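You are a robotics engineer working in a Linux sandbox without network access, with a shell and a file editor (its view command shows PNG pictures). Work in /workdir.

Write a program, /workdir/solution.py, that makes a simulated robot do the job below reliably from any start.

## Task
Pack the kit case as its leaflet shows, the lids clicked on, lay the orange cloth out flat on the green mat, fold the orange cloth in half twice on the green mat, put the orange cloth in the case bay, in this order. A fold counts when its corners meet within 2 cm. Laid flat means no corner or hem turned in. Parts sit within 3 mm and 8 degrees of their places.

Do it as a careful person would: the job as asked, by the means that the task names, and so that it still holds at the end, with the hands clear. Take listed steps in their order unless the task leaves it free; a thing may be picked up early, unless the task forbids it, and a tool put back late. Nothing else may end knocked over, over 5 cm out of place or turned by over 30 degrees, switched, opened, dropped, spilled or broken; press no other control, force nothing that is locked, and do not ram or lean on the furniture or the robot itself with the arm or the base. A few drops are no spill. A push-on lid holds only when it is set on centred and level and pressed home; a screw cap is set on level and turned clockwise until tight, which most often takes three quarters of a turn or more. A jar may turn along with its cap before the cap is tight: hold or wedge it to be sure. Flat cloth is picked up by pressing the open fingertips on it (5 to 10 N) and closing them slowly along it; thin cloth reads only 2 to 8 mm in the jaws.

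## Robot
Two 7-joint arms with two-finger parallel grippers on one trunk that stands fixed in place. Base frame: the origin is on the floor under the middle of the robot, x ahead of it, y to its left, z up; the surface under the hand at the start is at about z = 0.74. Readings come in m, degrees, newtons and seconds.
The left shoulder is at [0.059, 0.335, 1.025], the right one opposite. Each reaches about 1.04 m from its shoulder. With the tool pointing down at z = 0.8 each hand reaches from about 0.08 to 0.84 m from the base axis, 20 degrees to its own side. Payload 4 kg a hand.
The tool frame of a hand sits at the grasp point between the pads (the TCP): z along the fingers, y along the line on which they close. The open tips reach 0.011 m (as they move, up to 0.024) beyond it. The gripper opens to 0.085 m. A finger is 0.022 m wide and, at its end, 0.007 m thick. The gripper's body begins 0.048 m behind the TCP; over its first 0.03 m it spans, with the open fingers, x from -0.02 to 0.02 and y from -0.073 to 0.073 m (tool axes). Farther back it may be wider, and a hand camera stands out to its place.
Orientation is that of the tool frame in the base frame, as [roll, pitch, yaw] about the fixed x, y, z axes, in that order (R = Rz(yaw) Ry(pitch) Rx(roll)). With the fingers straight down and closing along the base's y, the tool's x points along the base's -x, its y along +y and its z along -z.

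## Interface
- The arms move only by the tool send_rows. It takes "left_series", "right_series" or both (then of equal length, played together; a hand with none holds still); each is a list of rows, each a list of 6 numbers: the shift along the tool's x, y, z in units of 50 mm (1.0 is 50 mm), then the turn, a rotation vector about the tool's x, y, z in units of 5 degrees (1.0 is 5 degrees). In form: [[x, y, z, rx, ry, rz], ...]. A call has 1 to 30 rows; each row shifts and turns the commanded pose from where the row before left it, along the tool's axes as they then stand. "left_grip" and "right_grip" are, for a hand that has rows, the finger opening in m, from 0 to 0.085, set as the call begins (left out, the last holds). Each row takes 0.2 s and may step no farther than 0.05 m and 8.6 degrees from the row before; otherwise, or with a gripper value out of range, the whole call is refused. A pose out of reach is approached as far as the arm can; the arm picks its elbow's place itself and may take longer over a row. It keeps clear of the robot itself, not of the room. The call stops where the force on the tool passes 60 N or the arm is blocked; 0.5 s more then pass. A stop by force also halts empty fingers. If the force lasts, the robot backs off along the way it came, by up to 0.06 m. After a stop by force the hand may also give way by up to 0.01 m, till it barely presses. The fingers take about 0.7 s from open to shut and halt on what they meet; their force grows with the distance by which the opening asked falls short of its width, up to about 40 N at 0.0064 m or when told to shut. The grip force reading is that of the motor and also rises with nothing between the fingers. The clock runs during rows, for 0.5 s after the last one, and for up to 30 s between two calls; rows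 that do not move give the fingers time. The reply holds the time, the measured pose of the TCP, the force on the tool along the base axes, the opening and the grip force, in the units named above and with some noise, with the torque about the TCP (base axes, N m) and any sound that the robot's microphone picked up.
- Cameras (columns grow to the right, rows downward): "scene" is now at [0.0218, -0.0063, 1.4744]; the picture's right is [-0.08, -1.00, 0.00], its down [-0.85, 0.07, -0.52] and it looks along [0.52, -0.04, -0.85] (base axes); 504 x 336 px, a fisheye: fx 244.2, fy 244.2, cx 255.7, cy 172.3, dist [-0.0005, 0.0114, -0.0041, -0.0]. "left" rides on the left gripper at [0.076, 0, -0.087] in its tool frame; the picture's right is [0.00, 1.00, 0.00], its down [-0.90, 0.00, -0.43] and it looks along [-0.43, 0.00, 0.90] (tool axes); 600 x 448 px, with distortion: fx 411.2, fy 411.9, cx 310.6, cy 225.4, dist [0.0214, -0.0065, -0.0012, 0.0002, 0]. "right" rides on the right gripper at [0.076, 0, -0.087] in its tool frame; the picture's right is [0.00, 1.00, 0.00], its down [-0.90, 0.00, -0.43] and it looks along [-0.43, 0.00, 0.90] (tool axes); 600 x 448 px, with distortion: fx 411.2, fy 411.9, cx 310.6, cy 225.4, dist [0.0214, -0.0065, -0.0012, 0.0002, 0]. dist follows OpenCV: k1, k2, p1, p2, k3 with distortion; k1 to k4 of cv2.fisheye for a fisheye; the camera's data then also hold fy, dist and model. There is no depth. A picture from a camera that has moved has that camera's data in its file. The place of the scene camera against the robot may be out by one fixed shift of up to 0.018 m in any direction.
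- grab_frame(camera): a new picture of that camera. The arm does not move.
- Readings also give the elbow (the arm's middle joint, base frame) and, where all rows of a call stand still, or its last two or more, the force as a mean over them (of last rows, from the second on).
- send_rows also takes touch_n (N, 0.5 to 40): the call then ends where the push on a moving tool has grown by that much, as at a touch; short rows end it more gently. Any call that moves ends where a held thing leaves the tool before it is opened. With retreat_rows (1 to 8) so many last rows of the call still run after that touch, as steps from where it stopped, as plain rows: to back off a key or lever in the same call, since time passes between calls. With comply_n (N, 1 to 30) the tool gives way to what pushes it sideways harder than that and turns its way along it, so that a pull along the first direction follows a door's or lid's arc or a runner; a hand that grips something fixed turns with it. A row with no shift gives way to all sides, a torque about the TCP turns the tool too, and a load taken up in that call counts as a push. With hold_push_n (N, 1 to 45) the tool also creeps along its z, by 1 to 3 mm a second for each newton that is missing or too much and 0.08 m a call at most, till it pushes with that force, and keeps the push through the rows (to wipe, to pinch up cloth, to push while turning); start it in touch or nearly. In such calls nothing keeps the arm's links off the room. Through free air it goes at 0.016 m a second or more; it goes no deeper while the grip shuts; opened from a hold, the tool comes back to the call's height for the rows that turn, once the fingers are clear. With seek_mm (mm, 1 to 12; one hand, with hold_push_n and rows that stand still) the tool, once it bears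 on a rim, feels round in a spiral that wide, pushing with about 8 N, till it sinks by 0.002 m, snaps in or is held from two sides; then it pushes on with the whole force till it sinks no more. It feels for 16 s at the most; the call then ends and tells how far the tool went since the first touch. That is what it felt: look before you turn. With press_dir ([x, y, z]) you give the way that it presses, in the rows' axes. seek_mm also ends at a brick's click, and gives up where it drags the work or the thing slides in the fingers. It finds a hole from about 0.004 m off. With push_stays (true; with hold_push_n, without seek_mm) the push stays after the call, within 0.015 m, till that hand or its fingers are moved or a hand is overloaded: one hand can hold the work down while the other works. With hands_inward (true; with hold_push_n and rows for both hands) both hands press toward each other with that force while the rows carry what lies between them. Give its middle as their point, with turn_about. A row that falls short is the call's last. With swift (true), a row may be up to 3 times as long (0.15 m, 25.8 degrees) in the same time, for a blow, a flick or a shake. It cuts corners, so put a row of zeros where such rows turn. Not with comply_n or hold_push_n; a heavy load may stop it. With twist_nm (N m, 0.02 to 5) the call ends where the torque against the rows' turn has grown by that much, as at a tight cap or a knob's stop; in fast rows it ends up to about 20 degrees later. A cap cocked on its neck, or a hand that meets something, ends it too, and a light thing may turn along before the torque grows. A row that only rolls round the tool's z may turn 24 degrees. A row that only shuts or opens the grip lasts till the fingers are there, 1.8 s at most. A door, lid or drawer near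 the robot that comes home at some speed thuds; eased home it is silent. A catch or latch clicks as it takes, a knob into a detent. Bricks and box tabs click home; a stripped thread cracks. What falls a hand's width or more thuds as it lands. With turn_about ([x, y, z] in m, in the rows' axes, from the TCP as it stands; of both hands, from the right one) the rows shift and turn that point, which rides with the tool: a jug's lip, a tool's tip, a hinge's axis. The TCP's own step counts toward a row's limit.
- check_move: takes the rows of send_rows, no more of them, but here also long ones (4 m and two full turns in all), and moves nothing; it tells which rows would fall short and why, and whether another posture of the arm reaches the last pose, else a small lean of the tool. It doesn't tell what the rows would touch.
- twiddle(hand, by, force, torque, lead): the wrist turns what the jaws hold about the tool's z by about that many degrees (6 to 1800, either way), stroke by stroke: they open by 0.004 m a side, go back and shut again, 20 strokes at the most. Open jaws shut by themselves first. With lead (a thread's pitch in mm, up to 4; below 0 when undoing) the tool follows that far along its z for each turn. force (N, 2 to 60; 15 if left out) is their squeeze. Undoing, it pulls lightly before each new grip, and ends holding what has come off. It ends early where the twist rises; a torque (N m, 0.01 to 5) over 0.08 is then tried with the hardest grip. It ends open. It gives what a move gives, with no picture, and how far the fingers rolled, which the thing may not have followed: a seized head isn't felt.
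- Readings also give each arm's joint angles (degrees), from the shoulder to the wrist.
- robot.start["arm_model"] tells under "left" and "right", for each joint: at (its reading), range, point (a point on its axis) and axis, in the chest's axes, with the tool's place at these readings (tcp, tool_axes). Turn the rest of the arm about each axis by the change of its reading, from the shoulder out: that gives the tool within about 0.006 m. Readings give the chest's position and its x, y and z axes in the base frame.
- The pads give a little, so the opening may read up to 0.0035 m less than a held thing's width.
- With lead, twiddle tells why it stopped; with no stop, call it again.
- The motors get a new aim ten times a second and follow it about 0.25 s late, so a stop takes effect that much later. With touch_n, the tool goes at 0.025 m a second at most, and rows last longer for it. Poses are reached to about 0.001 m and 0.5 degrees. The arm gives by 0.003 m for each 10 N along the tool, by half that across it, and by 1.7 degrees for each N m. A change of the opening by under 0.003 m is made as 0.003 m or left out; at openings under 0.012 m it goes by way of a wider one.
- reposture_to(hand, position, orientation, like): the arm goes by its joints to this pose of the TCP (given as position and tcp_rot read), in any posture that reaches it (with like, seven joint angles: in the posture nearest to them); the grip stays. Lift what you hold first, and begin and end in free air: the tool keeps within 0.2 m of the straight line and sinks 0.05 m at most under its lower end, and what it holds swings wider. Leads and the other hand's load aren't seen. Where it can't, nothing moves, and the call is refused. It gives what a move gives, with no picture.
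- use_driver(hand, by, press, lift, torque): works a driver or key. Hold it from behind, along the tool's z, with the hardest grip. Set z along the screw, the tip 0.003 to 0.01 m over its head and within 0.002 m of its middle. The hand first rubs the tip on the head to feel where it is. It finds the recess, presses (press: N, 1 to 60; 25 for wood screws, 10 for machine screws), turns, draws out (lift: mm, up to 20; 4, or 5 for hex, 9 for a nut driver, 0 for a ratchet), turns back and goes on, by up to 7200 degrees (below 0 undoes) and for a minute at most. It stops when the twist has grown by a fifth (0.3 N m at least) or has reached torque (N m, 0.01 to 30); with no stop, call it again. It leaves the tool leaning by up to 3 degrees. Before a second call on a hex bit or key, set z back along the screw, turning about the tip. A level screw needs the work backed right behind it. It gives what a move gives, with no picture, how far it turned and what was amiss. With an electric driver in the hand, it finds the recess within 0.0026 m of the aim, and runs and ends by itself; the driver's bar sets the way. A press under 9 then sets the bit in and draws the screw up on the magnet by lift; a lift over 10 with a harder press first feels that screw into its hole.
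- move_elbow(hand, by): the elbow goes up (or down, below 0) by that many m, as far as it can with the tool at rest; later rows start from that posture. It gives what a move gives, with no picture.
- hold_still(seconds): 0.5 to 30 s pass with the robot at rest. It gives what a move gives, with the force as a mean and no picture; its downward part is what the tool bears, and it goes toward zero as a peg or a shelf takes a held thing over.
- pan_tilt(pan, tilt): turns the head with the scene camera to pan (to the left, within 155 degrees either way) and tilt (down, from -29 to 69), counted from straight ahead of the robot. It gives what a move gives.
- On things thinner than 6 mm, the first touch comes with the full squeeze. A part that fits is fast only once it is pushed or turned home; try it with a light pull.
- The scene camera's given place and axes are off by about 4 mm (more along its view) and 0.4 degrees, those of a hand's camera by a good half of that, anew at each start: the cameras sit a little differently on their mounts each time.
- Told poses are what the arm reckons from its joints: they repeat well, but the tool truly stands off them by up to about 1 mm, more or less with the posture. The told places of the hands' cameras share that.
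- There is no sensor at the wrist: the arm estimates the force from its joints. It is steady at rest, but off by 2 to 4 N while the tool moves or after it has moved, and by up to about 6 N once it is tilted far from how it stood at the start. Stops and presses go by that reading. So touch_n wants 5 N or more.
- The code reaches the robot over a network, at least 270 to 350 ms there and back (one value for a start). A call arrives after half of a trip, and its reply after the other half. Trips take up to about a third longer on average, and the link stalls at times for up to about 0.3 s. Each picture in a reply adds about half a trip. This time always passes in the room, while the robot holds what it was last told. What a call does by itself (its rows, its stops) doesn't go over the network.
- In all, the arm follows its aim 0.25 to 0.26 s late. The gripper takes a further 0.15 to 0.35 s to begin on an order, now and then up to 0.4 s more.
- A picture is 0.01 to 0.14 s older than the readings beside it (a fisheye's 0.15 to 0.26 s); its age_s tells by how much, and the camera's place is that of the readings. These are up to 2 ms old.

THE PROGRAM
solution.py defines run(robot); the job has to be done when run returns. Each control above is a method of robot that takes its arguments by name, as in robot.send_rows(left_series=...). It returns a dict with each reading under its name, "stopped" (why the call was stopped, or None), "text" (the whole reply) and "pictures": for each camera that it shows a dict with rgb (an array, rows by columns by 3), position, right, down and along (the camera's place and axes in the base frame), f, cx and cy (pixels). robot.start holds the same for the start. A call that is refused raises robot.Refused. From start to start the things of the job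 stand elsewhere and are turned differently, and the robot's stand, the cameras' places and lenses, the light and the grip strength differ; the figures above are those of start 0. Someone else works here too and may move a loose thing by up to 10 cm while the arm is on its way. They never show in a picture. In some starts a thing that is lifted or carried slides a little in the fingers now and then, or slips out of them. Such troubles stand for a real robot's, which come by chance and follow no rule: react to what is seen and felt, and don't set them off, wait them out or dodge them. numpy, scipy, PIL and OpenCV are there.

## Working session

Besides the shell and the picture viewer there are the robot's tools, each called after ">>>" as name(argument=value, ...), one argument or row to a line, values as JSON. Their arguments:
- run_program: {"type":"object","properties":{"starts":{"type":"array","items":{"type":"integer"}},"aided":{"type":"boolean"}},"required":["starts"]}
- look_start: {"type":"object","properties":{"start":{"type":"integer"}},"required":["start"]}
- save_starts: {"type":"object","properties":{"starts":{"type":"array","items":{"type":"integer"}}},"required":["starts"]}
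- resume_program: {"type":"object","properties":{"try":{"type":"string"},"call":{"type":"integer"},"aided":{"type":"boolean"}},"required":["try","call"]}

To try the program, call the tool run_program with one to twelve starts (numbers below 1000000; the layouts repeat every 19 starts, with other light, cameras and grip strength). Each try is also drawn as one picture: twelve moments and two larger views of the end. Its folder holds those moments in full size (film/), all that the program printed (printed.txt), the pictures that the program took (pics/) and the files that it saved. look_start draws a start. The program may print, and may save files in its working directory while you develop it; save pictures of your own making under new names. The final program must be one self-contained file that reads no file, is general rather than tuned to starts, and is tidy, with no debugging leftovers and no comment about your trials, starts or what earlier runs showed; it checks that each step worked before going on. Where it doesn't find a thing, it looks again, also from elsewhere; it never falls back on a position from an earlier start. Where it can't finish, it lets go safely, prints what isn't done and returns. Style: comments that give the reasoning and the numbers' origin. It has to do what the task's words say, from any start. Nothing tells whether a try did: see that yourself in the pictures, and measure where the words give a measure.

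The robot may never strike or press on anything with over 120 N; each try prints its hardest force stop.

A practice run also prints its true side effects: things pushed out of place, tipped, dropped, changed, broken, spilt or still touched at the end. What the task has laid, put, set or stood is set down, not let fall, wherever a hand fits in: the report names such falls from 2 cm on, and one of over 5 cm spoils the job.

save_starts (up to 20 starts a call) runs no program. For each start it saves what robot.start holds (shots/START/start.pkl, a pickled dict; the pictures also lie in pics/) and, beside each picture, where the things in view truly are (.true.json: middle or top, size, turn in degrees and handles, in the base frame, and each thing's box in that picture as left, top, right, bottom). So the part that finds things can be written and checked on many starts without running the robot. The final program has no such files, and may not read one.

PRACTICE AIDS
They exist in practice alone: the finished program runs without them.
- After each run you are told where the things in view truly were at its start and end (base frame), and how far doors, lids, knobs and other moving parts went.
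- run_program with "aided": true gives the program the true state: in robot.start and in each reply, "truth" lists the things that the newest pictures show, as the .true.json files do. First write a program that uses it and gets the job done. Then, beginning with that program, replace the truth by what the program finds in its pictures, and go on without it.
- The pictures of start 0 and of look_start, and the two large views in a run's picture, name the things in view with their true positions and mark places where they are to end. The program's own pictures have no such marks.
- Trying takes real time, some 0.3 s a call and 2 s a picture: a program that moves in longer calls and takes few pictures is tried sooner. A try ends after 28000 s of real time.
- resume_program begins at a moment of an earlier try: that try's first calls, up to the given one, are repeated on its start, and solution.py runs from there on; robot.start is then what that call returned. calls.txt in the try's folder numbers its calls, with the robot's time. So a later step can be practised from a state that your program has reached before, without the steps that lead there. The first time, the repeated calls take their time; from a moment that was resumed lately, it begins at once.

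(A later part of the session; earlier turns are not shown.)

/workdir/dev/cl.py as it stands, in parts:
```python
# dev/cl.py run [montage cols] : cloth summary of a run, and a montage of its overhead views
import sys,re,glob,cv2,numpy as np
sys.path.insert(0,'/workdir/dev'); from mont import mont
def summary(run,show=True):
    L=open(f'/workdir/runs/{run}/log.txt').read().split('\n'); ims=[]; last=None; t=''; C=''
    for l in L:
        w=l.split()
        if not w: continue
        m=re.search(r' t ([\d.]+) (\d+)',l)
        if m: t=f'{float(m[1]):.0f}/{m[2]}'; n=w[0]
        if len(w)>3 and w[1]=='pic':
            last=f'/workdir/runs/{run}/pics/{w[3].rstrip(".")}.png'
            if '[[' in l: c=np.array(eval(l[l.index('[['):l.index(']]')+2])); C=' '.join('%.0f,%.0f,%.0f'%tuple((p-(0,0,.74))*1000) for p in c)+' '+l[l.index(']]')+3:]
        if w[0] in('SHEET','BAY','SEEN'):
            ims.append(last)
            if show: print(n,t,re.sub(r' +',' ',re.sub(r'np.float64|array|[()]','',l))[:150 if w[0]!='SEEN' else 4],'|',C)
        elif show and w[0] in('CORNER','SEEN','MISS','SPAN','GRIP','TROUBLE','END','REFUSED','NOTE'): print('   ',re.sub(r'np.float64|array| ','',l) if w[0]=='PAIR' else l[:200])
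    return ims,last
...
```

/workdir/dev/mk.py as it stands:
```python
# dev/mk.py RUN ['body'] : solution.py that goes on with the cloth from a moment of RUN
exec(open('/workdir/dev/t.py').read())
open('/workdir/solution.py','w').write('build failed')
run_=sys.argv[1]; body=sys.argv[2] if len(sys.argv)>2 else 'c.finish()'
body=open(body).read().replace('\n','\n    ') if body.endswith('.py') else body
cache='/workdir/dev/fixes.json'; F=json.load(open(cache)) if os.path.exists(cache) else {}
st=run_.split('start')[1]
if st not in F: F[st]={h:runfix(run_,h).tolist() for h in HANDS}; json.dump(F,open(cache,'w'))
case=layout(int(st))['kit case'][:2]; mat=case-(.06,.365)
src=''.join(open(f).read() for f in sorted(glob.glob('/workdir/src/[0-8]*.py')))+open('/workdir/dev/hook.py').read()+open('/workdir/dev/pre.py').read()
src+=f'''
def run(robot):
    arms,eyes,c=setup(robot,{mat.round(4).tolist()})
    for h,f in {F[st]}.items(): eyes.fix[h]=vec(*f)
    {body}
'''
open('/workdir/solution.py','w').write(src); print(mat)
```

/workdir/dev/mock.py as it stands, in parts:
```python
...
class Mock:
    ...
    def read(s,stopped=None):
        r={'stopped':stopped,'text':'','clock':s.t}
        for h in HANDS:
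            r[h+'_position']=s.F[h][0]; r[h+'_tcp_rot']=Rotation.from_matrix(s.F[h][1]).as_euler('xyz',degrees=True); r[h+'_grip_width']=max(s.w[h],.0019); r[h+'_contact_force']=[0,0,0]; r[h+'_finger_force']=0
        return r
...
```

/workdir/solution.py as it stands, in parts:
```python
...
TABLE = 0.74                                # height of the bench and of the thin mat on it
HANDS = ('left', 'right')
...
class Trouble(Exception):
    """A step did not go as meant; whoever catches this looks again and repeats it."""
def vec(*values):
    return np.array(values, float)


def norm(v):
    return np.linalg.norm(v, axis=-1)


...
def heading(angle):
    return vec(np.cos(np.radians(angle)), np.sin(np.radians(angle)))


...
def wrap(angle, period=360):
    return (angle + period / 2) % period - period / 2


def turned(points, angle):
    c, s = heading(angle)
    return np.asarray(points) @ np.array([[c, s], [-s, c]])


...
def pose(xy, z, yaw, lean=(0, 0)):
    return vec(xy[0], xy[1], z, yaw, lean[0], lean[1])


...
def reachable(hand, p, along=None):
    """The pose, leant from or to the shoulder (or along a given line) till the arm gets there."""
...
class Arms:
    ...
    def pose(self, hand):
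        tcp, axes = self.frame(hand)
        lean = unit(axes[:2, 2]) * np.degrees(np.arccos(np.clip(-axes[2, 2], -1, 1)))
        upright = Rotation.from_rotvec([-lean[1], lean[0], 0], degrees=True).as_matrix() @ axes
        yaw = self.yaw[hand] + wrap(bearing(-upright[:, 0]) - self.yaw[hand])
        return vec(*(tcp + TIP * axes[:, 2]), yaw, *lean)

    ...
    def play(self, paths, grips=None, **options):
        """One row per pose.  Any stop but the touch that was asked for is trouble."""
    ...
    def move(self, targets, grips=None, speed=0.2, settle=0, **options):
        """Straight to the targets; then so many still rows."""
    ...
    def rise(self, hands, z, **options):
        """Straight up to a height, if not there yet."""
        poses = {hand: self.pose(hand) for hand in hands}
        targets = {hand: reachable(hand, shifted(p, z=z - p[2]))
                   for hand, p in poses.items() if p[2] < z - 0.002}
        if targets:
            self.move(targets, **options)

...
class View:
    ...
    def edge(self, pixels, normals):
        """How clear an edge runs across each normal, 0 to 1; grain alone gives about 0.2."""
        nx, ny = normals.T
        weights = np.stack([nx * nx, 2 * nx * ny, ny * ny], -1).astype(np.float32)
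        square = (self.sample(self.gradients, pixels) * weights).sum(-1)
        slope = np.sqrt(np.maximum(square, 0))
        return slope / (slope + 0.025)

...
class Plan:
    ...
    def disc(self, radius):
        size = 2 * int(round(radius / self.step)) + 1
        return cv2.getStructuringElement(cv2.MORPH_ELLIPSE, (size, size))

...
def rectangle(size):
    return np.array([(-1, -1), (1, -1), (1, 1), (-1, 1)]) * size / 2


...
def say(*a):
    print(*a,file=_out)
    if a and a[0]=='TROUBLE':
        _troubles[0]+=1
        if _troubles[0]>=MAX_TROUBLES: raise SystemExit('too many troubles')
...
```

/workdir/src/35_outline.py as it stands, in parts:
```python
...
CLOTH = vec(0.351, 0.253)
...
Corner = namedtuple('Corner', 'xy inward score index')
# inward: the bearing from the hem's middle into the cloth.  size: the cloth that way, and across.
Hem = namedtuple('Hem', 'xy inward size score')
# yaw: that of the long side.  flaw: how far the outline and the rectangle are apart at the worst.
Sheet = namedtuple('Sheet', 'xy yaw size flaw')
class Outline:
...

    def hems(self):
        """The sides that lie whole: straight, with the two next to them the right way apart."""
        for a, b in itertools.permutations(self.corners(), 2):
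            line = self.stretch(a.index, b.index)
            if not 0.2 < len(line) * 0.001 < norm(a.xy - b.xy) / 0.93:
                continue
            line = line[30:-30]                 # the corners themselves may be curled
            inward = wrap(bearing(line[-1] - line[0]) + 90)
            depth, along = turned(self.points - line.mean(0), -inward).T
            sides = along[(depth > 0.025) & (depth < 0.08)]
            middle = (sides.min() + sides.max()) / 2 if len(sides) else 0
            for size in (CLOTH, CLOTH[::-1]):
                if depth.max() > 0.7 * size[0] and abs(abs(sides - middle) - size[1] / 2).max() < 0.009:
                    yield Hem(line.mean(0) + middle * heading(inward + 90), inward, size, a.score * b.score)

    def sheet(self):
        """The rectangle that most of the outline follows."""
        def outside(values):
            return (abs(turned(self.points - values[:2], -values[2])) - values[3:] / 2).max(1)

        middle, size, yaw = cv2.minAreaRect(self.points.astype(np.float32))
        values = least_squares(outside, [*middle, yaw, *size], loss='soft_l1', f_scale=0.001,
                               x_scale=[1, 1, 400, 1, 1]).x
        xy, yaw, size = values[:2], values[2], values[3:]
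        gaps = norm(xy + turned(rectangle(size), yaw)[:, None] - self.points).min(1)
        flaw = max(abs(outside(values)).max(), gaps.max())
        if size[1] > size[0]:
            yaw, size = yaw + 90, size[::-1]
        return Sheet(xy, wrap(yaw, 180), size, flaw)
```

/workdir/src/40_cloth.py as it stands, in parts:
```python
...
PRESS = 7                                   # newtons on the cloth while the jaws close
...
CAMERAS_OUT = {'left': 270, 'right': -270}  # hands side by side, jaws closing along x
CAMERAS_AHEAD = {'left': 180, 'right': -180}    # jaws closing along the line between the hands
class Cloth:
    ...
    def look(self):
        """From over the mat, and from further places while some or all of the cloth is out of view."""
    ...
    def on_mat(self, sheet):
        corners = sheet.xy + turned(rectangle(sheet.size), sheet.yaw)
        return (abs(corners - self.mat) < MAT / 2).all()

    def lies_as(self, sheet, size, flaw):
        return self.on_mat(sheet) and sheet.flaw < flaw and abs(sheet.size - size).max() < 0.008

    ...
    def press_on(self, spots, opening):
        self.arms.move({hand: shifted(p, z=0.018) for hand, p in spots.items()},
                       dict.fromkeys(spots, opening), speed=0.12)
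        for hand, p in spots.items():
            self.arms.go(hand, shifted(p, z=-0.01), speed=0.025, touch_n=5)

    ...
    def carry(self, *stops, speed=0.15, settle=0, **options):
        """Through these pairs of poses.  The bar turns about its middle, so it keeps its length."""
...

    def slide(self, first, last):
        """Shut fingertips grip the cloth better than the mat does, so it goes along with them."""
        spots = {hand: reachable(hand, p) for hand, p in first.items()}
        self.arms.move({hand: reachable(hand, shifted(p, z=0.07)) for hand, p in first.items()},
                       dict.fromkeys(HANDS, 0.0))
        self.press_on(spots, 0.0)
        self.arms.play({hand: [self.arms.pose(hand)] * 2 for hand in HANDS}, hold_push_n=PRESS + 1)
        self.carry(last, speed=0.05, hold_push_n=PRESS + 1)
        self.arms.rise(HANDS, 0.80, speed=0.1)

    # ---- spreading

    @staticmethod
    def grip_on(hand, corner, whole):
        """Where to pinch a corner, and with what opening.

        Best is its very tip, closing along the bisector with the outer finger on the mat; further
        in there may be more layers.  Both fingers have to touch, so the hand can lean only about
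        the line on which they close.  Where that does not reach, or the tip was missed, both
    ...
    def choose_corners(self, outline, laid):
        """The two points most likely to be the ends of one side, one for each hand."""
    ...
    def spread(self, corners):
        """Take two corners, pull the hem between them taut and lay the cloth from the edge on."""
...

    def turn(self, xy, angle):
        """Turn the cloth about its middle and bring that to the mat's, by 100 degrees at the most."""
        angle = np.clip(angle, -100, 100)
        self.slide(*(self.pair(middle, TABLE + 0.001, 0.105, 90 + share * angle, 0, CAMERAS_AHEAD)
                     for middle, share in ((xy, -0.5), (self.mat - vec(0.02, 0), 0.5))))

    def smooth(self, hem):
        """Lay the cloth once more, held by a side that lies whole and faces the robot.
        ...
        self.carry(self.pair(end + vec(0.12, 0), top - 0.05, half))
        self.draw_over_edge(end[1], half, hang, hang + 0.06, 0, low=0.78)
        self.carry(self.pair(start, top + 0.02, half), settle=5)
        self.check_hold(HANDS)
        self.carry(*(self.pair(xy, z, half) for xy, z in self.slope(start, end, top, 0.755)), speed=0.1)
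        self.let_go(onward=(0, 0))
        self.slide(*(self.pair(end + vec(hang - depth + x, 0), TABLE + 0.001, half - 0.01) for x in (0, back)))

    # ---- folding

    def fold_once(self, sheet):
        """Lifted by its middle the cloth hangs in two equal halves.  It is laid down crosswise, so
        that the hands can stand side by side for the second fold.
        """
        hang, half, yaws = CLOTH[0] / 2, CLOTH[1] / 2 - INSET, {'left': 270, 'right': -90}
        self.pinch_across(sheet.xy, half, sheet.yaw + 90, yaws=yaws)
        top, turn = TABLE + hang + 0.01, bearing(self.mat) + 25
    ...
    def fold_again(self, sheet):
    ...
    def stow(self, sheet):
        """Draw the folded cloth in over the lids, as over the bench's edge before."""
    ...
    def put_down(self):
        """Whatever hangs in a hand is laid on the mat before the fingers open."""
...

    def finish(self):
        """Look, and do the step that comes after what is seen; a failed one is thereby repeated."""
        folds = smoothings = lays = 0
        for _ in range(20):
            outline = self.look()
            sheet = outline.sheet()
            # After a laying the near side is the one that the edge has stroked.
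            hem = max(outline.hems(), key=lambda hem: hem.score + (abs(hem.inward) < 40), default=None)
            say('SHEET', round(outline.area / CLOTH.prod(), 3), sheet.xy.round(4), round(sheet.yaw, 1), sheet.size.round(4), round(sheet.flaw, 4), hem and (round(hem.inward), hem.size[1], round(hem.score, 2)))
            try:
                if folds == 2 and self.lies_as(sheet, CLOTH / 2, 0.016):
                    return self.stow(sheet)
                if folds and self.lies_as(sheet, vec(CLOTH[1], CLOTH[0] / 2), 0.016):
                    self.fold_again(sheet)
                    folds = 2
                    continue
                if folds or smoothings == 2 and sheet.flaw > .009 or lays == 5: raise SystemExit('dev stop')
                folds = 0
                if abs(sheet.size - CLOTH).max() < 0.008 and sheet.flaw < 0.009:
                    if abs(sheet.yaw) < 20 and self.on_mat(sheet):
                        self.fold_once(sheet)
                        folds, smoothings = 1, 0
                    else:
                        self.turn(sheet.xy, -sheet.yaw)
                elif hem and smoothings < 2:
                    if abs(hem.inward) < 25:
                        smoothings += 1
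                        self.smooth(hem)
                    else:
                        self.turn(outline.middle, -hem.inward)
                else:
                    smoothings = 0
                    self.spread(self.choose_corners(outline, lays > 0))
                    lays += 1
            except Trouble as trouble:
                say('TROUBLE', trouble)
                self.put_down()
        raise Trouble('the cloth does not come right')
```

View /workdir/v/a.png

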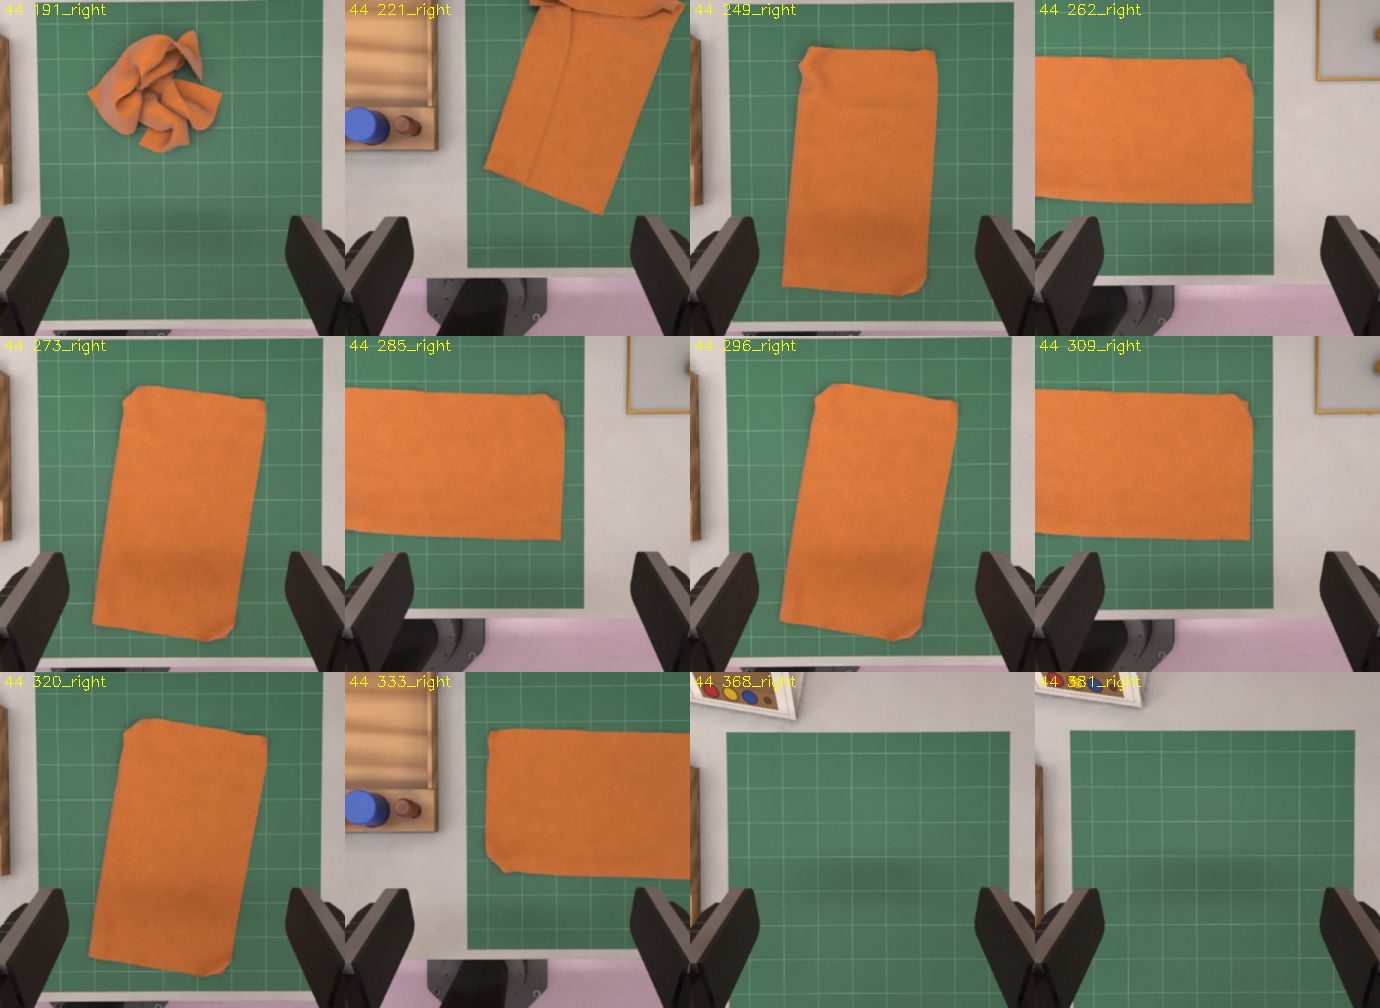

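```bash
cd /workdir && sed -n '1,100p' runs/040_start44/log.txt | cut -c1-170 | sed -n '13,55p'; echo ...; grep -n "^13[2-9] \|^1[45][0-9] " runs/040_start44/log.txt | cut -c1-150
```

```text
3 r 0.6315 -0.3170 0.8101 -156 0 -0 F -0.2 -0.1 -0.7 w 0.0365 0.1 q -1 46 -4 75 4 57 20 t 324.1 11  
4 pic right 193_right
CORNER right [ 0.6341 -0.3268] 116 0.9
5 r 0.6294 -0.3176 0.7588 -154 -0 -0 F -0.2 -0.3 -0.7 w 0.0365 0.1 q -1 51 -4 78 4 50 21 t 326.2 16  
6 r 0.6296 -0.3165 0.7412 -154 -0 0 F -0.6 0.5 0.4 w 0.0365 0.3 q -1 52 -4 78 4 48 21 t 328.1 24 {'touch_n': 5} ["stopped in row 6 (right hand): the force on the tool cha
7 r 0.6300 -0.3163 0.7425 -154 0 0 F -1.3 0.6 6.3 w 0.0092 1.0 q -1 52 -4 78 4 48 21 t 330.2 32 {'hold_push_n': 7} 
8 r 0.6306 -0.3154 0.7421 -154 1 0 F -1.4 1.1 6.7 w 0.0024 15.5 q -1 52 -4 79 4 48 21 t 336.2 46  
9 r 0.6292 -0.3170 0.7528 -154 0 -0 F -0.7 -0.9 0.1 w 0.0024 15.6 q -1 51 -4 78 5 49 21 t 337.7 50  
GRIP [0.0024]
10 r 0.6296 -0.3171 0.7531 -154 -13 36 F 0.4 0.2 -1.3 w 0.0024 15.0 q -23 71 -21 50 -11 81 42 t 339.8 56  
TRUTH kit case [0.596, 0.1, 0.755] tilt 0 yaw -90.0
11 l 0.5738 -0.2385 0.8100 137 9 -8 F -0.2 -1.6 -2.2 w 0.0464 0.1 q 38 73 -49 30 50 75 -19 t 344.7 70  
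12 pic left 202_left [[0.562, -0.204, 0.741], [0.63, -0.32, 0.758], [0.65, -0.293, 0.755], [0.637, -0.132, 0.741]] 0.23 0.818
CORNER left [ 0.5618 -0.2059] -73 0.88
13 l 0.5715 -0.2378 0.7580 136 7 -7 F 0.2 -0.8 -1.4 w 0.0464 0.2 q 39 77 -48 29 50 72 -18 t 346.9 79  
14 l 0.5719 -0.2395 0.7400 136 7 -7 F -0.4 -1.1 -0.6 w 0.0464 0.3 q 38 78 -50 30 52 71 -18 t 348.9 88 {'touch_n': 5} ["stopped in row 6 (left hand): the force on the tool
15 l 0.5752 -0.2397 0.7424 137 8 -7 F 0.9 0.0 6.5 w 0.0081 1.3 q 38 78 -49 29 52 71 -18 t 351.8 105 {'hold_push_n': 7} 
16 l 0.5752 -0.2399 0.7423 137 8 -7 F 0.3 0.4 8.0 w 0.0035 27.3 q 39 79 -49 28 52 72 -18 t 353.4 112  
17 l 0.5716 -0.2389 0.7492 137 7 -7 F -2.7 -0.4 -1.5 w 0.0035 27.1 q 39 78 -49 29 51 73 -18 t 354.7 119  
GRIP [0.0035]
18 l 0.4116 -0.1895 1.1057 160 -0 -14 F 0.1 -0.8 -0.9 w 0.0035 27.3 q 34 45 -58 38 34 95 -49 t 359.6 146  
18 r 0.4093 -0.3401 1.1060 -250 -0 14 F 0.2 -0.9 -1.1 w 0.0024 14.7 q -15 6 0 85 -13 91 -55 t 359.6 146  
19 l 0.4103 -0.1754 1.1053 160 -0 -14 F 1.1 -0.1 -0.5 w 0.0035 27.7 q 31 43 -58 42 32 93 -49 t 362.0 158 {'touch_n': 5} ["stopped in row 7 (right hand): the force on the 
19 r 0.4096 -0.3550 1.1057 -250 -0 14 F -0.4 -0.1 0.2 w 0.0024 14.8 q -16 7 0 85 -13 91 -53 t 362.0 158 {'touch_n': 5} 
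SPAN 0.178 [0.0035, 0.0024] [160, -250]
20 l 0.2510 -0.1764 1.1073 160 -0 -10 F -0.9 0.4 -0.6 w 0.0035 27.3 q 39 34 -58 58 28 90 -67 t 364.9 170  
20 r 0.2502 -0.3533 1.1059 -250 0 10 F 0.6 0.1 0.4 w 0.0024 15.1 q -19 -15 3 104 -8 94 -48 t 364.9 170  
21 l 0.3267 -0.1752 0.7784 160 0 -10 F -0.2 0.1 1.7 w 0.0035 26.9 q 33 54 -46 88 45 47 -74 t 368.7 186  
21 r 0.3249 -0.3544 0.7781 -250 -0 10 F -0.4 0.0 -0.5 w 0.0024 14.4 q -17 25 0 136 -24 23 -30 t 368.7 186  
22 l 0.6550 -0.1776 0.7643 160 5 -15 F 0.4 -1.4 0.9 w 0.0035 27.2 q 27 77 -48 29 41 68 -27 t 372.5 206  
22 r 0.6552 -0.3552 0.7655 -251 0 10 F -1.3 -0.2 0.1 w 0.0024 15.0 q -4 54 8 70 -19 58 -51 t 372.5 206  
23 l 0.6719 -0.1779 0.7498 160 7 -16 F 0.5 -2.1 0.5 w 0.0035 27.2 q 26 79 -51 28 44 65 -27 t 374.1 212  
23 r 0.6711 -0.3517 0.7487 -250 0 10 F -0.9 0.2 2.2 w 0.0024 15.6 q -3 57 8 66 -19 59 -51 t 374.1 212  
24 l 0.6720 -0.1778 0.7488 160 7 -16 F 0.0 -0.8 -1.1 w 0.0297 0.1 q 26 79 -51 28 44 65 -27 t 375.8 219  
24 r 0.6712 -0.3522 0.7474 -250 -0 10 F 0.7 -0.4 -1.1 w 0.0305 0.0 q -3 57 8 66 -19 59 -51 t 375.8 219  
25 l 0.6815 -0.1776 0.8235 160 9 -18 F -0.5 -1.2 -1.9 w 0.0297 0.0 q 25 73 -50 29 43 67 -27 t 377.4 224  
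25 r 0.6807 -0.3523 0.8236 -250 0 10 F -1.0 -0.8 -1.5 w 0.0305 0.2 q -3 53 9 60 -18 69 -54 t 377.4 224  
26 l 0.3989 0.3997 0.9986 180 0 -0 F -0.1 -1.3 -0.8 w 0.0853 0.0 q -68 21 -75 101 21 73 -12 t 381.6 228  
26 r 0.5140 -0.2650 1.0599 -180 25 0 F 0.1 -0.3 -0.4 w 0.0853 0.1 q 8 2 -3 102 6 50 -14 t 381.6 228  
27 pic right 219_right [[0.673, -0.153, 0.762], [0.668, -0.355, 0.752], [0.382, -0.257, 0.741], [0.431, -0.146, 0.743]] 0.65 0.778
28 r 0.4350 -0.1440 1.0597 -180 25 0 F -0.1 -0.2 0.4 w 0.0853 0.1 q 21 0 -16 105 18 55 -45 t 384.4 233  
29 pic right 221_right
SHEET 0.664 [ 0.5617 -0.2226] -19.8 [0.3087 0.1889] 0.021 None
...
229:132 pic right 333_right
231:133 l 0.4672 -0.0679 0.8993 268 -0 0 F 1.1 -1.0 -1.3 w 0.0459 0.0 q 44 41 0 69 0 70 -131 t 634.1 818  
232:133 r 0.4503 -0.4586 0.9016 -272 -0 -0 F -2.5 -1.1 -0.4 w 0.0459 0.1 q -7 21 14 104 -6 55 -67 t 634.1 818  
233:134 l 0.4638 -0.1043 0.8004 268 0 0 F -0.9 0.6 -0.2 w 0.0464 0.0 q 47 50 1 70 -1 59 -134 t 635.5 820  
234:134 r 0.4516 -0.4222 0.8002 -272 0 -0 F -0.5 -0.2 -0.9 w 0.0459 0.1 q -4 30 12 113 -10 36 -69 t 635.5 820  
235:135 l 0.4646 -0.1035 0.7577 268 -0 0 F 0.3 -0.4 0.0 w 0.0459 0.0 q 46 53 0 72 0 54 -134 t 636.9 822  
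236:135 r 0.4509 -0.4213 0.7577 -272 -0 0 F -1.1 -1.9 0.4 w 0.0459 0.0 q -6 36 10 114 -12 30 -66 t 636.9 822  
237:136 l 0.4646 -0.1042 0.7397 267 -0 -0 F 0.8 -0.5 1.7 w 0.0464 0.6 q 46 55 0 72 0 52 -134 t 639.0 827 {'touch_n': 5} ["stopped in row 6 (left hand)
238:137 r 0.4514 -0.4219 0.7403 -272 -0 0 F -0.2 -0.3 1.0 w 0.0459 0.2 q -6 38 9 114 -13 27 -66 t 641.1 833 {'touch_n': 5} ["stopped in row 6 (right h
239:138 l 0.4647 -0.1056 0.7420 267 -0 -0 F -0.4 -0.7 6.2 w 0.0089 3.4 q 46 54 0 72 0 52 -133 t 644.4 846 {'hold_push_n': 7} 
240:138 r 0.4524 -0.4224 0.7431 -272 0 -0 F -0.4 -1.0 6.4 w 0.0076 1.8 q -6 38 10 115 -13 27 -66 t 644.4 846 {'hold_push_n': 7} 
241:139 l 0.4651 -0.1053 0.7419 267 0 -0 F 0.4 -0.6 6.9 w 0.0024 16.5 q 47 54 0 72 0 52 -134 t 650.5 869  
242:139 r 0.4520 -0.4222 0.7430 -273 -0 -0 F -0.5 -0.5 6.7 w 0.0041 31.1 q -5 38 10 115 -13 27 -66 t 650.5 869  
243:140 l 0.4636 -0.1039 0.7519 267 0 0 F 1.6 -0.4 -1.8 w 0.0024 17.2 q 47 54 0 72 0 53 -133 t 651.7 874  
244:140 r 0.4516 -0.4216 0.7553 -272 -0 -0 F -0.2 -0.1 -1.3 w 0.0041 30.6 q -5 36 11 114 -12 30 -67 t 651.7 874  
246:141 l 0.3955 -0.1046 0.9082 270 0 -0 F 2.2 -1.1 -2.1 w 0.0024 16.6 q 53 37 2 74 -1 67 -141 t 653.8 881  
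247:141 r 0.3933 -0.4253 0.9077 -270 -0 0 F -0.7 -0.8 -1.9 w 0.0041 30.9 q -3 13 16 114 -4 52 -68 t 653.8 881  
248:142 l 0.2496 -0.1062 0.9630 270 -0 0 F 0.8 -0.9 -0.9 w 0.0024 15.8 q 65 25 0 84 0 70 -156 t 656.0 889  
249:142 r 0.2506 -0.4249 0.9620 -270 0 0 F -1.1 -0.5 -0.6 w 0.0041 30.7 q -5 -10 17 127 3 62 -68 t 656.0 889  
250:143 l 0.3263 -0.1056 0.7934 270 -0 -0 F -1.8 -0.3 -0.8 w 0.0024 17.1 q 57 41 0 91 0 47 -148 t 658.9 897  
251:143 r 0.3247 -0.4247 0.7930 -270 -0 0 F -1.2 -0.1 0.7 w 0.0041 31.2 q -7 22 16 135 -14 24 -54 t 658.9 897  
252:144 l 0.5429 -0.1047 0.7806 270 0 -0 F -2.5 -1.4 1.2 w 0.0024 17.2 q 41 59 0 54 1 65 -132 t 661.9 907  
253:144 r 0.5427 -0.4234 0.7803 -270 0 -0 F -0.9 0.1 -1.0 w 0.0041 31.1 q 0 41 17 96 -16 44 -65 t 661.9 907  
254:145 l 0.5533 -0.1066 0.9786 270 1 -1 F -0.6 -0.7 -0.8 w 0.0024 16.6 q 41 53 0 30 0 94 -131 t 665.3 916  
255:145 r 0.5536 -0.4251 0.9780 -270 0 -0 F -2.7 0.6 -0.9 w 0.0041 31.1 q 1 28 21 77 -10 75 -70 t 665.3 916  
256:146 l 0.3442 -0.1046 0.7963 270 0 0 F 1.0 -0.4 1.4 w 0.0024 16.4 q 56 42 0 89 0 48 -147 t 670.2 932  
257:146 r 0.3435 -0.4236 0.7968 -270 -0 0 F -0.1 -1.1 0.5 w 0.0041 31.5 q -4 22 17 132 -15 27 -55 t 670.2 932  
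258:147 l 0.2739 -0.1038 0.7546 270 0 0 F 0.8 -1.2 0.0 w 0.0024 16.8 q 63 43 -1 98 1 38 -154 t 672.2 938  
259:147 r 0.2740 -0.4228 0.7561 -270 -3 1 F -0.2 0.4 0.2 w 0.0041 30.0 q -14 27 11 141 -19 15 -46 t 672.2 938  
260:148 l 0.2742 -0.1041 0.7551 270 0 -0 F 0.8 -1.3 -0.1 w 0.0297 0.0 q 63 42 -1 98 1 38 -154 t 674.2 947  
261:148 r 0.2743 -0.4228 0.7562 -270 -3 2 F -0.5 0.1 -0.3 w 0.03 0.0 q -15 27 11 141 -19 15 -45 t 674.2 947  
262:149 l 0.2748 -0.1044 0.8305 270 0 -0 F -0.2 -1.0 -0.9 w 0.0297 0.1 q 63 35 0 94 0 49 -154 t 675.9 951  
263:149 r 0.2736 -0.4228 0.8311 -270 -3 2 F -0.6 -0.4 -1.3 w 0.03 0.0 q -5 13 21 137 -8 34 -55 t 675.9 951  
264:150 l 0.4368 -0.1168 0.8097 270 0 0 F 0.1 -0.4 0.9 w 0.0 29.0 q 49 48 -1 72 1 59 -140 t 678.5 958  
265:150 r 0.4375 -0.4137 0.8114 -270 -0 -0 F -0.9 0.5 -0.6 w 0.0 27.6 q 0 28 16 115 -12 37 -65 t 678.5 958  
266:151 l 0.4389 -0.1145 0.7595 270 0 0 F 1.8 0.6 1.1 w 0.0 29.4 q 49 52 0 74 0 53 -140 t 680.7 960  
267:151 r 0.4390 -0.4144 0.7585 -270 -0 -0 F -1.3 -0.7 0.0 w 0.0 28.3 q -2 35 13 117 -15 29 -62 t 680.7 960  
268:152 l 0.4382 -0.1149 0.7397 270 -0 -0 F 0.7 0.8 0.7 w 0.0 29.0 q 49 53 0 75 0 50 -139 t 682.9 963 {'touch_n': 5} ["stopped in row 6 (left hand): t
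269:153 r 0.4372 -0.4145 0.7403 -270 -0 -0 F -1.3 -0.6 1.7 w 0.0 28.4 q -3 37 12 118 -16 26 -61 t 684.9 965 {'touch_n': 5} ["stopped in row 6 (right h
270:154 l 0.4383 -0.1152 0.7396 270 0 -0 F -1.1 2.8 9.4 w 0.0 29.2 q 49 54 0 75 0 50 -139 t 686.1 967 {'hold_push_n': 8} 
271:154 r 0.4384 -0.4143 0.7402 -270 0 -0 F -2.7 -0.7 7.5 w 0.0 28.1 q -3 37 12 118 -17 25 -60 t 686.1 967 {'hold_push_n': 8} 
272:155 l 0.5566 -0.1168 0.7396 270 -0 -0 F -2.3 0.5 7.9 w 0.0 29.0 q 41 65 0 49 0 65 -131 t 689.4 973 {'hold_push_n': 8} 
273:155 r 0.5575 -0.4144 0.7405 -270 -0 -0 F -5.7 -0.8 6.7 w 0.0 28.1 q 0 46 15 94 -16 41 -66 t 689.4 973 {'hold_push_n': 8} 
274:156 l 0.5585 -0.1153 0.7948 270 -0 -0 F -0.3 -2.2 -1.0 w 0.0 29.1 q 41 61 0 46 0 71 -131 t 691.3 977  
275:156 r 0.5580 -0.4142 0.7965 -270 -0 -0 F 0.1 0.3 -1.4 w 0.0 28.1 q 1 41 17 92 -14 48 -68 t 691.3 977  
276:157 l 0.5581 -0.1152 0.8194 270 -0 -0 F 0.4 -1.3 -1.6 w 0.0 29.2 q 41 60 0 45 0 74 -131 t 692.4 979  
277:157 r 0.5584 -0.4148 0.8200 -270 -0 -0 F -1.6 -0.1 -0.9 w 0.0 28.5 q 1 39 17 91 -14 51 -68 t 692.4 979  
278:158 l 0.4001 0.3995 1.0022 180 0 0 F 1.6 -2.1 0.5 w 0.0853 0.0 q -39 9 -32 101 5 70 6 t 696.5 985  
279:158 r 0.5127 -0.2662 1.0613 -180 25 0 F -0.5 -0.2 0.2 w 0.0848 0.1 q 9 2 -1 103 5 50 -13 t 696.5 985  
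280:159 pic right 362_right [[0.387, -0.331, 0.001], [0.359, -0.416, 0.008], [0.152, -0.177, 0.001], [0.288, -0.047, 0.001]] 0.48 0.036
```

View /workdir/runs/040_start44/film.png

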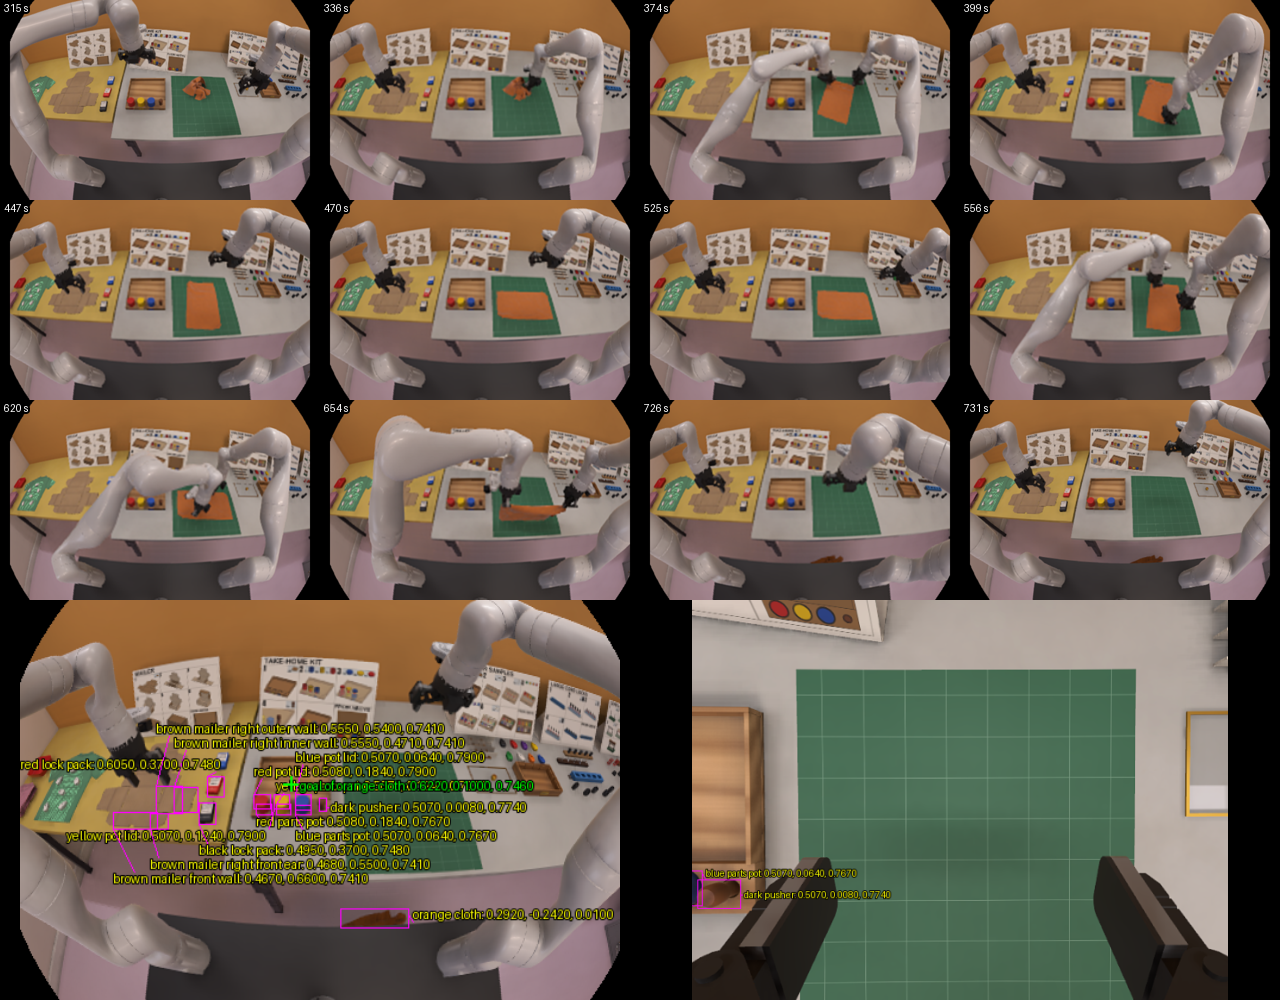

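```bash
cd /workdir && cp -r src src_old_ctx6
python - <<'E'
import re
s=open('src/40_cloth.py').read()
a=s.index('    def slide(self, first, last):'); b=s.index('    # ---- spreading')
s=s[:a]+'''    def slide(self, outline, xy, across, stops, yaws=CAMERAS_OUT):
        """Press on the cloth at two points of the line through xy, and slide xy through the stops.

        Shut fingertips grip the cloth better than the mat does, so it goes along with them.  A stop
        is a place and the line's bearing there.
        """
        offset, half = outline.chord(xy, across)
        half = np.clip(half, 0.06, 0.11)
        tilt = np.interp(half, [0.06, 0.10], [15, 0])

        def at(xy, across, z=TABLE + 0.001, wider=0.0):
            pair = self.pair(xy + offset * heading(across), z, half + wider, across, tilt, yaws)
            return {hand: reachable(hand, p) for hand, p in pair.items()}

        self.arms.move(at(xy, across, 0.88, 0.035), dict.fromkeys(HANDS, 0.0), speed=0.24)
        self.arms.move(at(xy, across, 0.80))
        self.press_on(at(xy, across), 0.0)
        self.arms.play({hand: [self.arms.pose(hand)] * 2 for hand in HANDS}, hold_push_n=PRESS + 1)
        for stop in stops:
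            self.carry(at(*stop), speed=0.07, settle=1, hold_push_n=PRESS + 1)
            say('STOP', self.eyes.look('scene') and '')
        self.arms.rise(HANDS, 0.82, speed=0.1)

'''+s[b:]
a=s.index('    def turn(self, xy, angle):'); b=s.index('    # ---- folding')
s=s[:a]+'''    def turn(self, outline, angle):
        """Turn the cloth about its middle and bring that to the mat's."""
        self.slide(outline, outline.middle, 90 - angle / 2, [(self.mat - vec(0.03, 0), 90 + angle / 2)], CAMERAS_AHEAD)

    def drape(self, outline, inward):
        """Push the near part over the bench's edge and draw it back, pinned down all the while.

        Hanging, whatever was turned in falls open, and the edge strokes it flat on the way back.
        """
        depths = (outline.points - outline.middle) @ heading(inward)
        depth = 0.3 * depths.max()
        back = self.edge + 0.03 + CLOTH[0] - (depths.max() - depth)
        self.slide(outline, outline.middle + depth * heading(inward), inward + 90,
                   [(vec(x, self.mat[1]), 90) for x in (self.edge + 0.03, back)])

'''+s[b:]
a=s.index('    def finish(self):')
s=s[:a]+'''    def finish(self):
        """Look, and do the step that comes after what is seen; a failed one is thereby repeated."""
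        folds = lays = 0
        draped = [0]
        for _ in range(30):
            outline = self.look()
            sheet = outline.sheet()
            needs = outline.needs(sheet)
            say('SHEET', round(outline.area / CLOTH.prod(), 3), sheet.xy.round(4), round(sheet.yaw, 1), sheet.size.round(4), round(sheet.flaw, 4), {round(k): round(v * 1000) for k, v in needs.items()}, [round(d) for d in draped])
            try:
                if folds == 2 and self.lies_as(sheet, CLOTH / 2, 0.016):
                    return self.stow(sheet)
                if folds and self.lies_as(sheet, vec(CLOTH[1], CLOTH[0] / 2), 0.016):
                    self.fold_again(sheet)
                    folds = 2
                    continue
                if folds or len(draped) > 5 or lays == 5: raise SystemExit('dev stop')
                folds = 0
                if abs(sheet.size - CLOTH).max() < 0.008 and sheet.flaw < 0.009:
                    if abs(sheet.yaw) < 20 and self.on_mat(sheet):
                        self.fold_once(sheet)
                        folds = 1
                    else:
                        self.turn(outline, -sheet.yaw)
                elif outline.area > 0.5 * CLOTH.prod():
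                    def urge(inward):
                        times = sum(abs(wrap(inward - done)) < 45 for done in draped)
                        return min(needs[inward], 0.03) * 0.2 ** times / (1 + abs(inward) / 180)

                    inward = max(needs, key=urge)
                    angle = -inward if abs(inward) < 110 else -90 * np.sign(inward)
                    if abs(inward) < 30:
                        self.drape(outline, inward)
                        draped.append(inward)
                    else:
                        self.turn(outline, angle)
                    draped = [wrap(done + angle) for done in draped]
                else:
                    self.spread(self.choose_corners(outline, lays > 0))
                    lays += 1
                    draped = [0]
            except Trouble as trouble:
                say('TROUBLE', trouble)
                self.put_down()
        raise Trouble('the cloth does not come right')


'''
open('src/40_cloth.py','w').write(s)
s=open('src/35_outline.py').read()
a=s.index('    def hems(self):'); b=s.index('    def sheet(self):')
s=s[:a]+'''    def chord(self, xy, way):
        """Where the line through xy keeps 25 mm inside the outline: the middle and half length."""
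        steps = np.arange(-0.2, 0.2, 0.002)
        inner = cv2.erode(self.mask, self.plan.disc(0.025))
        inside = steps[self.at(inner, xy + steps[:, None] * heading(way)) > 0.5]
        if not len(inside):
            raise Trouble('the cloth has no room for the fingers')
        return (inside[0] + inside[-1]) / 2, (inside[-1] - inside[0]) / 2

    def needs(self, sheet):
        """For each side, by its inward bearing: how much may be turned in there."""
        needs = {}
        for quarter in range(4):
            inward, size = wrap(sheet.yaw + 90 * quarter), np.roll(sheet.size, quarter)
            side = sheet.xy + turned(np.linspace(*rectangle(size)[[0, 3]], 50), inward)
            gap = norm(side[:, None] - self.points).min(1).max()
            needs[inward] = max(gap, CLOTH[quarter % 2] - size[0])
        return needs

'''+s[b:]
s=s.replace('''# inward: the bearing from the hem's middle into the cloth.  size: the cloth that way, and across.
Hem = namedtuple('Hem', 'xy inward size score')
''','')
open('src/35_outline.py','w').write(s)
s=open('dev/cl.py').read()
s=s.replace("if w[0] in('SHEET','BAY','SEEN'):","if w[0]=='STOP' and STOPS: ims.append(last)\n        if w[0] in('SHEET','BAY','SEEN'):").replace("def summary(","STOPS=len(sys.argv)>3\ndef summary(")
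open('dev/cl.py','w').write(s)
E
cat dev/mock.py; cat dev/ds.py; python dev/mk.py 033_start44 && python -m py_compile solution.py; grep -n "^18[0-2]" runs/040_start44/calls.txt | cut -c1-150
```

```text
exec(open('/workdir/dev/t.py').read())
class Mock:
    class Refused(Exception): pass
    def __init__(s,verbose=False):
        s.F={h:tool_frame(Arms.rest(h)) for h in HANDS}; s.w={h:.085 for h in HANDS}; s.t=0; s.n=0; s.start=s.read(); s.verbose=verbose; s.paths=[]; s.span=.35
    def read(s,stopped=None):
        r={'stopped':stopped,'text':'','clock':s.t}
        for h in HANDS:
            r[h+'_position']=s.F[h][0]; r[h+'_tcp_rot']=Rotation.from_matrix(s.F[h][1]).as_euler('xyz',degrees=True); r[h+'_grip_width']=max(s.w[h],.0019); r[h+'_contact_force']=[0,0,0]; r[h+'_finger_force']=0
        return r
    def send_rows(s,**a):
        s.n+=1; stopped=None; N=max(len(a.get(h+'_series',[])) for h in HANDS); assert 1<=N<=30
        for h in HANDS:
            if h+'_grip' in a: s.w[h]=a[h+'_grip']; assert h+'_series' in a
        for k in range(N):
            for h in HANDS:
                if h+'_series' not in a: continue
                r=np.array(a[h+'_series'][k]); assert norm(r[:3])<=1 and norm(r[3:])*5<=8.6,(h,r)
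                p,R=s.F[h]; s.F[h]=(p+R@r[:3]*.05,R@Rotation.from_rotvec(r[3:]*5,degrees=True).as_matrix())
                if 'touch_n' in a and (s.F[h][0]+TIP*s.F[h][1][:,2])[2]<.7415: stopped='as much as was asked'
            if 'touch_n' in a and len([h for h in HANDS if h+'_series' in a])==2 and norm(s.F['left'][0]-s.F['right'][0])>s.span: stopped='as much as was asked'; s.span=.2
            s.t+=.2; s.paths.append(dict(s.F))
            if stopped: break
        s.t+=.85
        return s.read(stopped)
def fake(mat,verbose=True):
    m=Mock(); arms=Arms(m); arms.yaw={h:180.*SIDE[h] for h in HANDS}; eyes=Eyes(arms); eyes.look=lambda c:None
    play=arms.play
    def p(paths,*a,**k):
        r=play(paths,*a,**k)
        if verbose and len(next(iter(paths.values())))>2: print(m.n,round(m.t),len(next(iter(paths.values()))),*[h[0]+' %.3f %.3f %.3f %.0f %.0f %.0f'%tuple(arms.pose(h))+' r%.0f'%yaw_room(h,arms.pose(h)) for h in paths],k or '')
        return r
    arms.play=p
    return m,Cloth(arms,eyes,vec(*mat),Case(vec(*mat)+(.06,.365),0))
if __name__=='__main__':
    mat=vec(*eval(sys.argv[1])); m,c=fake(mat); e=c.edge
    cs={'left':Corner(mat+(.03,.06),-60,.9,0),'right':Corner(mat+(.1,-.06),110,.9,0)}
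    class O:
        def corners(s): return list(cs.values())
    c.outline=lambda *a:O(); m.span=.23
    c.spread(dict(cs)); print('smooth'); c.smooth(Hem(vec(e+.04,mat[1]),2.,CLOTH,1)); print('turn'); c.turn(vec(e+.18,mat[1]),88)
    if len(sys.argv)>2:
        c.smooth(Hem(vec(e+.04,mat[1]),2.,CLOTH[::-1],1))
        S=Sheet(vec(c.edge+.215,mat[1]+.01),1.,CLOTH,0); print('f1'); c.fold_once(S)
        print('f2'); c.fold_again(Sheet(vec(c.edge+.18,mat[1]+.05),bearing(mat)+25,vec(.253,.1755),0)); print('stow'); c.stow(Sheet(vec(c.edge+.15,mat[1]+.06),-89,CLOTH/2,0)); c.put_down()
# data set of overhead cloth views with the true corners
exec(open('/workdir/dev/t.py').read())
def dataset():
    D=[]
    for run in sorted(os.listdir('/workdir/runs')):
        if not (run[:3] in('031','033') or int(run[:3])>=40) or not os.path.exists(f'/workdir/runs/{run}/log.txt'): continue
        s=int(run.split('start')[1]); case=layout(s)['kit case'][:2]; mat=case-(.06,.365); C=None; f=None; k=0; laid=False
        for l in open(f'/workdir/runs/{run}/log.txt'):
            w=l.split()
            if len(w)>3 and w[1]=='pic':
                if w[2]=='right': f=f'/workdir/runs/{run}/pics/{w[3].rstrip(".")}.png'
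                if '[[' in l: C=np.array(eval(l[l.index('[['):l.index(']]')+2]))
            if w and w[0]=='SPAN': laid=True
            if w and w[0]=='SHEET': D.append(dict(run=run,k=k,file=f,C=C,mat=mat,case=case,laid=laid)); k+=1
    return D
def prep(d):
    c=Cloth(None,None,d['mat'],Case(d['case'],0)); v=V(d['file']); return c,v,c.outline([v],c.plan)
def kind(pair,C):
    i=[norm(C[:,:2]-p.xy).argmin() for p in pair]; e=[norm(C[:,:2]-p.xy).min() for p in pair]
    if max(e)>.022 or i[0]==i[1]: return 'one' if min(e)<.022 else 'none'
    return {1:'short',5:'short',3:'long'}.get(i[0]+i[1],'diag')
[ 0.535 -0.265]
180:180 377.4 s send_rows
181:181 381.6 s send_rows
182:182 381.9 s grab_frame
```

>>> resume_program(
  try="040_start44",
  call=181,
  aided=true,
)

```text
start 44: the program crashed; ended at 689 s after 146 calls; force stops 0; side effects: none; picture: runs/041_start44/film.png
truly, at the start (base frame, m): red parts pot middle [0.398, 0.006, 0.761], turned -145.0 degrees; yellow parts pot middle [0.391, 0.237, 0.761], turned 176.0 degrees; blue parts pot middle [0.344, 0.091, 0.761], turned 164.0 degrees; dark pusher middle [0.392, 0.162, 0.768], turned -1.0 degrees; red pot lid middle [0.389, -0.186, 0.748], turned -10.0 degrees; yellow pot lid middle [0.321, 0.017, 0.748], turned 40.0 degrees; blue pot lid middle [0.491, -0.167, 0.748], turned -27.0 degrees; orange cloth middle [0.637, -0.227, 0.763], its own corners [[0.562, -0.205, 0.741], [0.634, -0.327, 0.742], [0.649, -0.297, 0.746], [0.637, -0.131, 0.741]], 23% lying open; green mat top [0.535, -0.265, 0.74], turned -90.0 degrees; case bay top [0.621, 0.1, 0.746], turned -90.0 degrees; kit case middle [0.595, 0.1, 0.755], turned -90.0 degrees; clear case lid middle [0.65, -0.622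, 0.751], turned -90.0 degrees; black lock pack middle [0.495, 0.37, 0.748], turned -86.0 degrees; short divider middle [0.767, -0.622, 0.757], turned -90.0 degrees; red lock pack middle [0.605, 0.37, 0.748], turned -93.0 degrees
truly, at the end (base frame, m): red parts pot middle [0.508, 0.184, 0.767], turned 174.0 degrees; yellow parts pot middle [0.507, 0.124, 0.767], turned 177.0 degrees; blue parts pot middle [0.507, 0.064, 0.767], turned 163.0 degrees; dark pusher middle [0.507, 0.008, 0.774], turned 0.0 degrees; red pot lid middle [0.508, 0.184, 0.79], turned -10.0 degrees; yellow pot lid middle [0.507, 0.124, 0.79], turned 39.0 degrees; blue pot lid middle [0.507, 0.064, 0.79], turned -27.0 degrees; orange cloth middle [0.532, -0.266, 0.741], its own corners [[0.662, -0.437, 0.743], [0.417, -0.432, 0.748], [0.406, -0.087, 0.741], [0.662, -0.095, 0.741]], 100% lying open; green mat top [0.535, -0.265, 0.74], turned -90.0 degrees; case bay top [0.622, 0.1, 0.746], turned -90.0 degrees; black lock pack middle [0.495, 0.37, 0.748], turned -86.0 degrees; brown mailer right front ear middle [0.468, 0.55, 0.741], turned to -0.0 degrees (shut 90.0, open 0.0); brown mailer right inner wall middle [0.555, 0.471, 0.741], turned to 0.0 degrees (shut 90.0, open 0.0); red lock pack middle [0.605, 0.37, 0.748], turned -93.0 degrees; brown mailer right outer wall middle [0.555, 0.54, 0.741], turned to -0.0 degrees (shut 90.0, open 0.0); brown mailer front wall middle [0.467, 0.66, 0.741], turned to 0.0 degrees (shut 90.0, open 0.0)
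truly, parts that move: brown mailer right front ear turns from 90 (shut) to 0 (open) degrees: -0 at the start, -0 to -0 on the way, -0 at the end; brown mailer right inner wall turns from 90 (shut) to 0 (open) degrees: 0 at the start, 0 to 0 on the way, 0 at the end; brown mailer right outer wall turns from 90 (shut) to 0 (open) degrees: -0 at the start, -0 to -0 on the way, -0 at the end; brown mailer front wall turns from 90 (shut) to 0 (open) degrees: 0 at the start, 0 to 0 on the way, 0 at the end
dev stop
```

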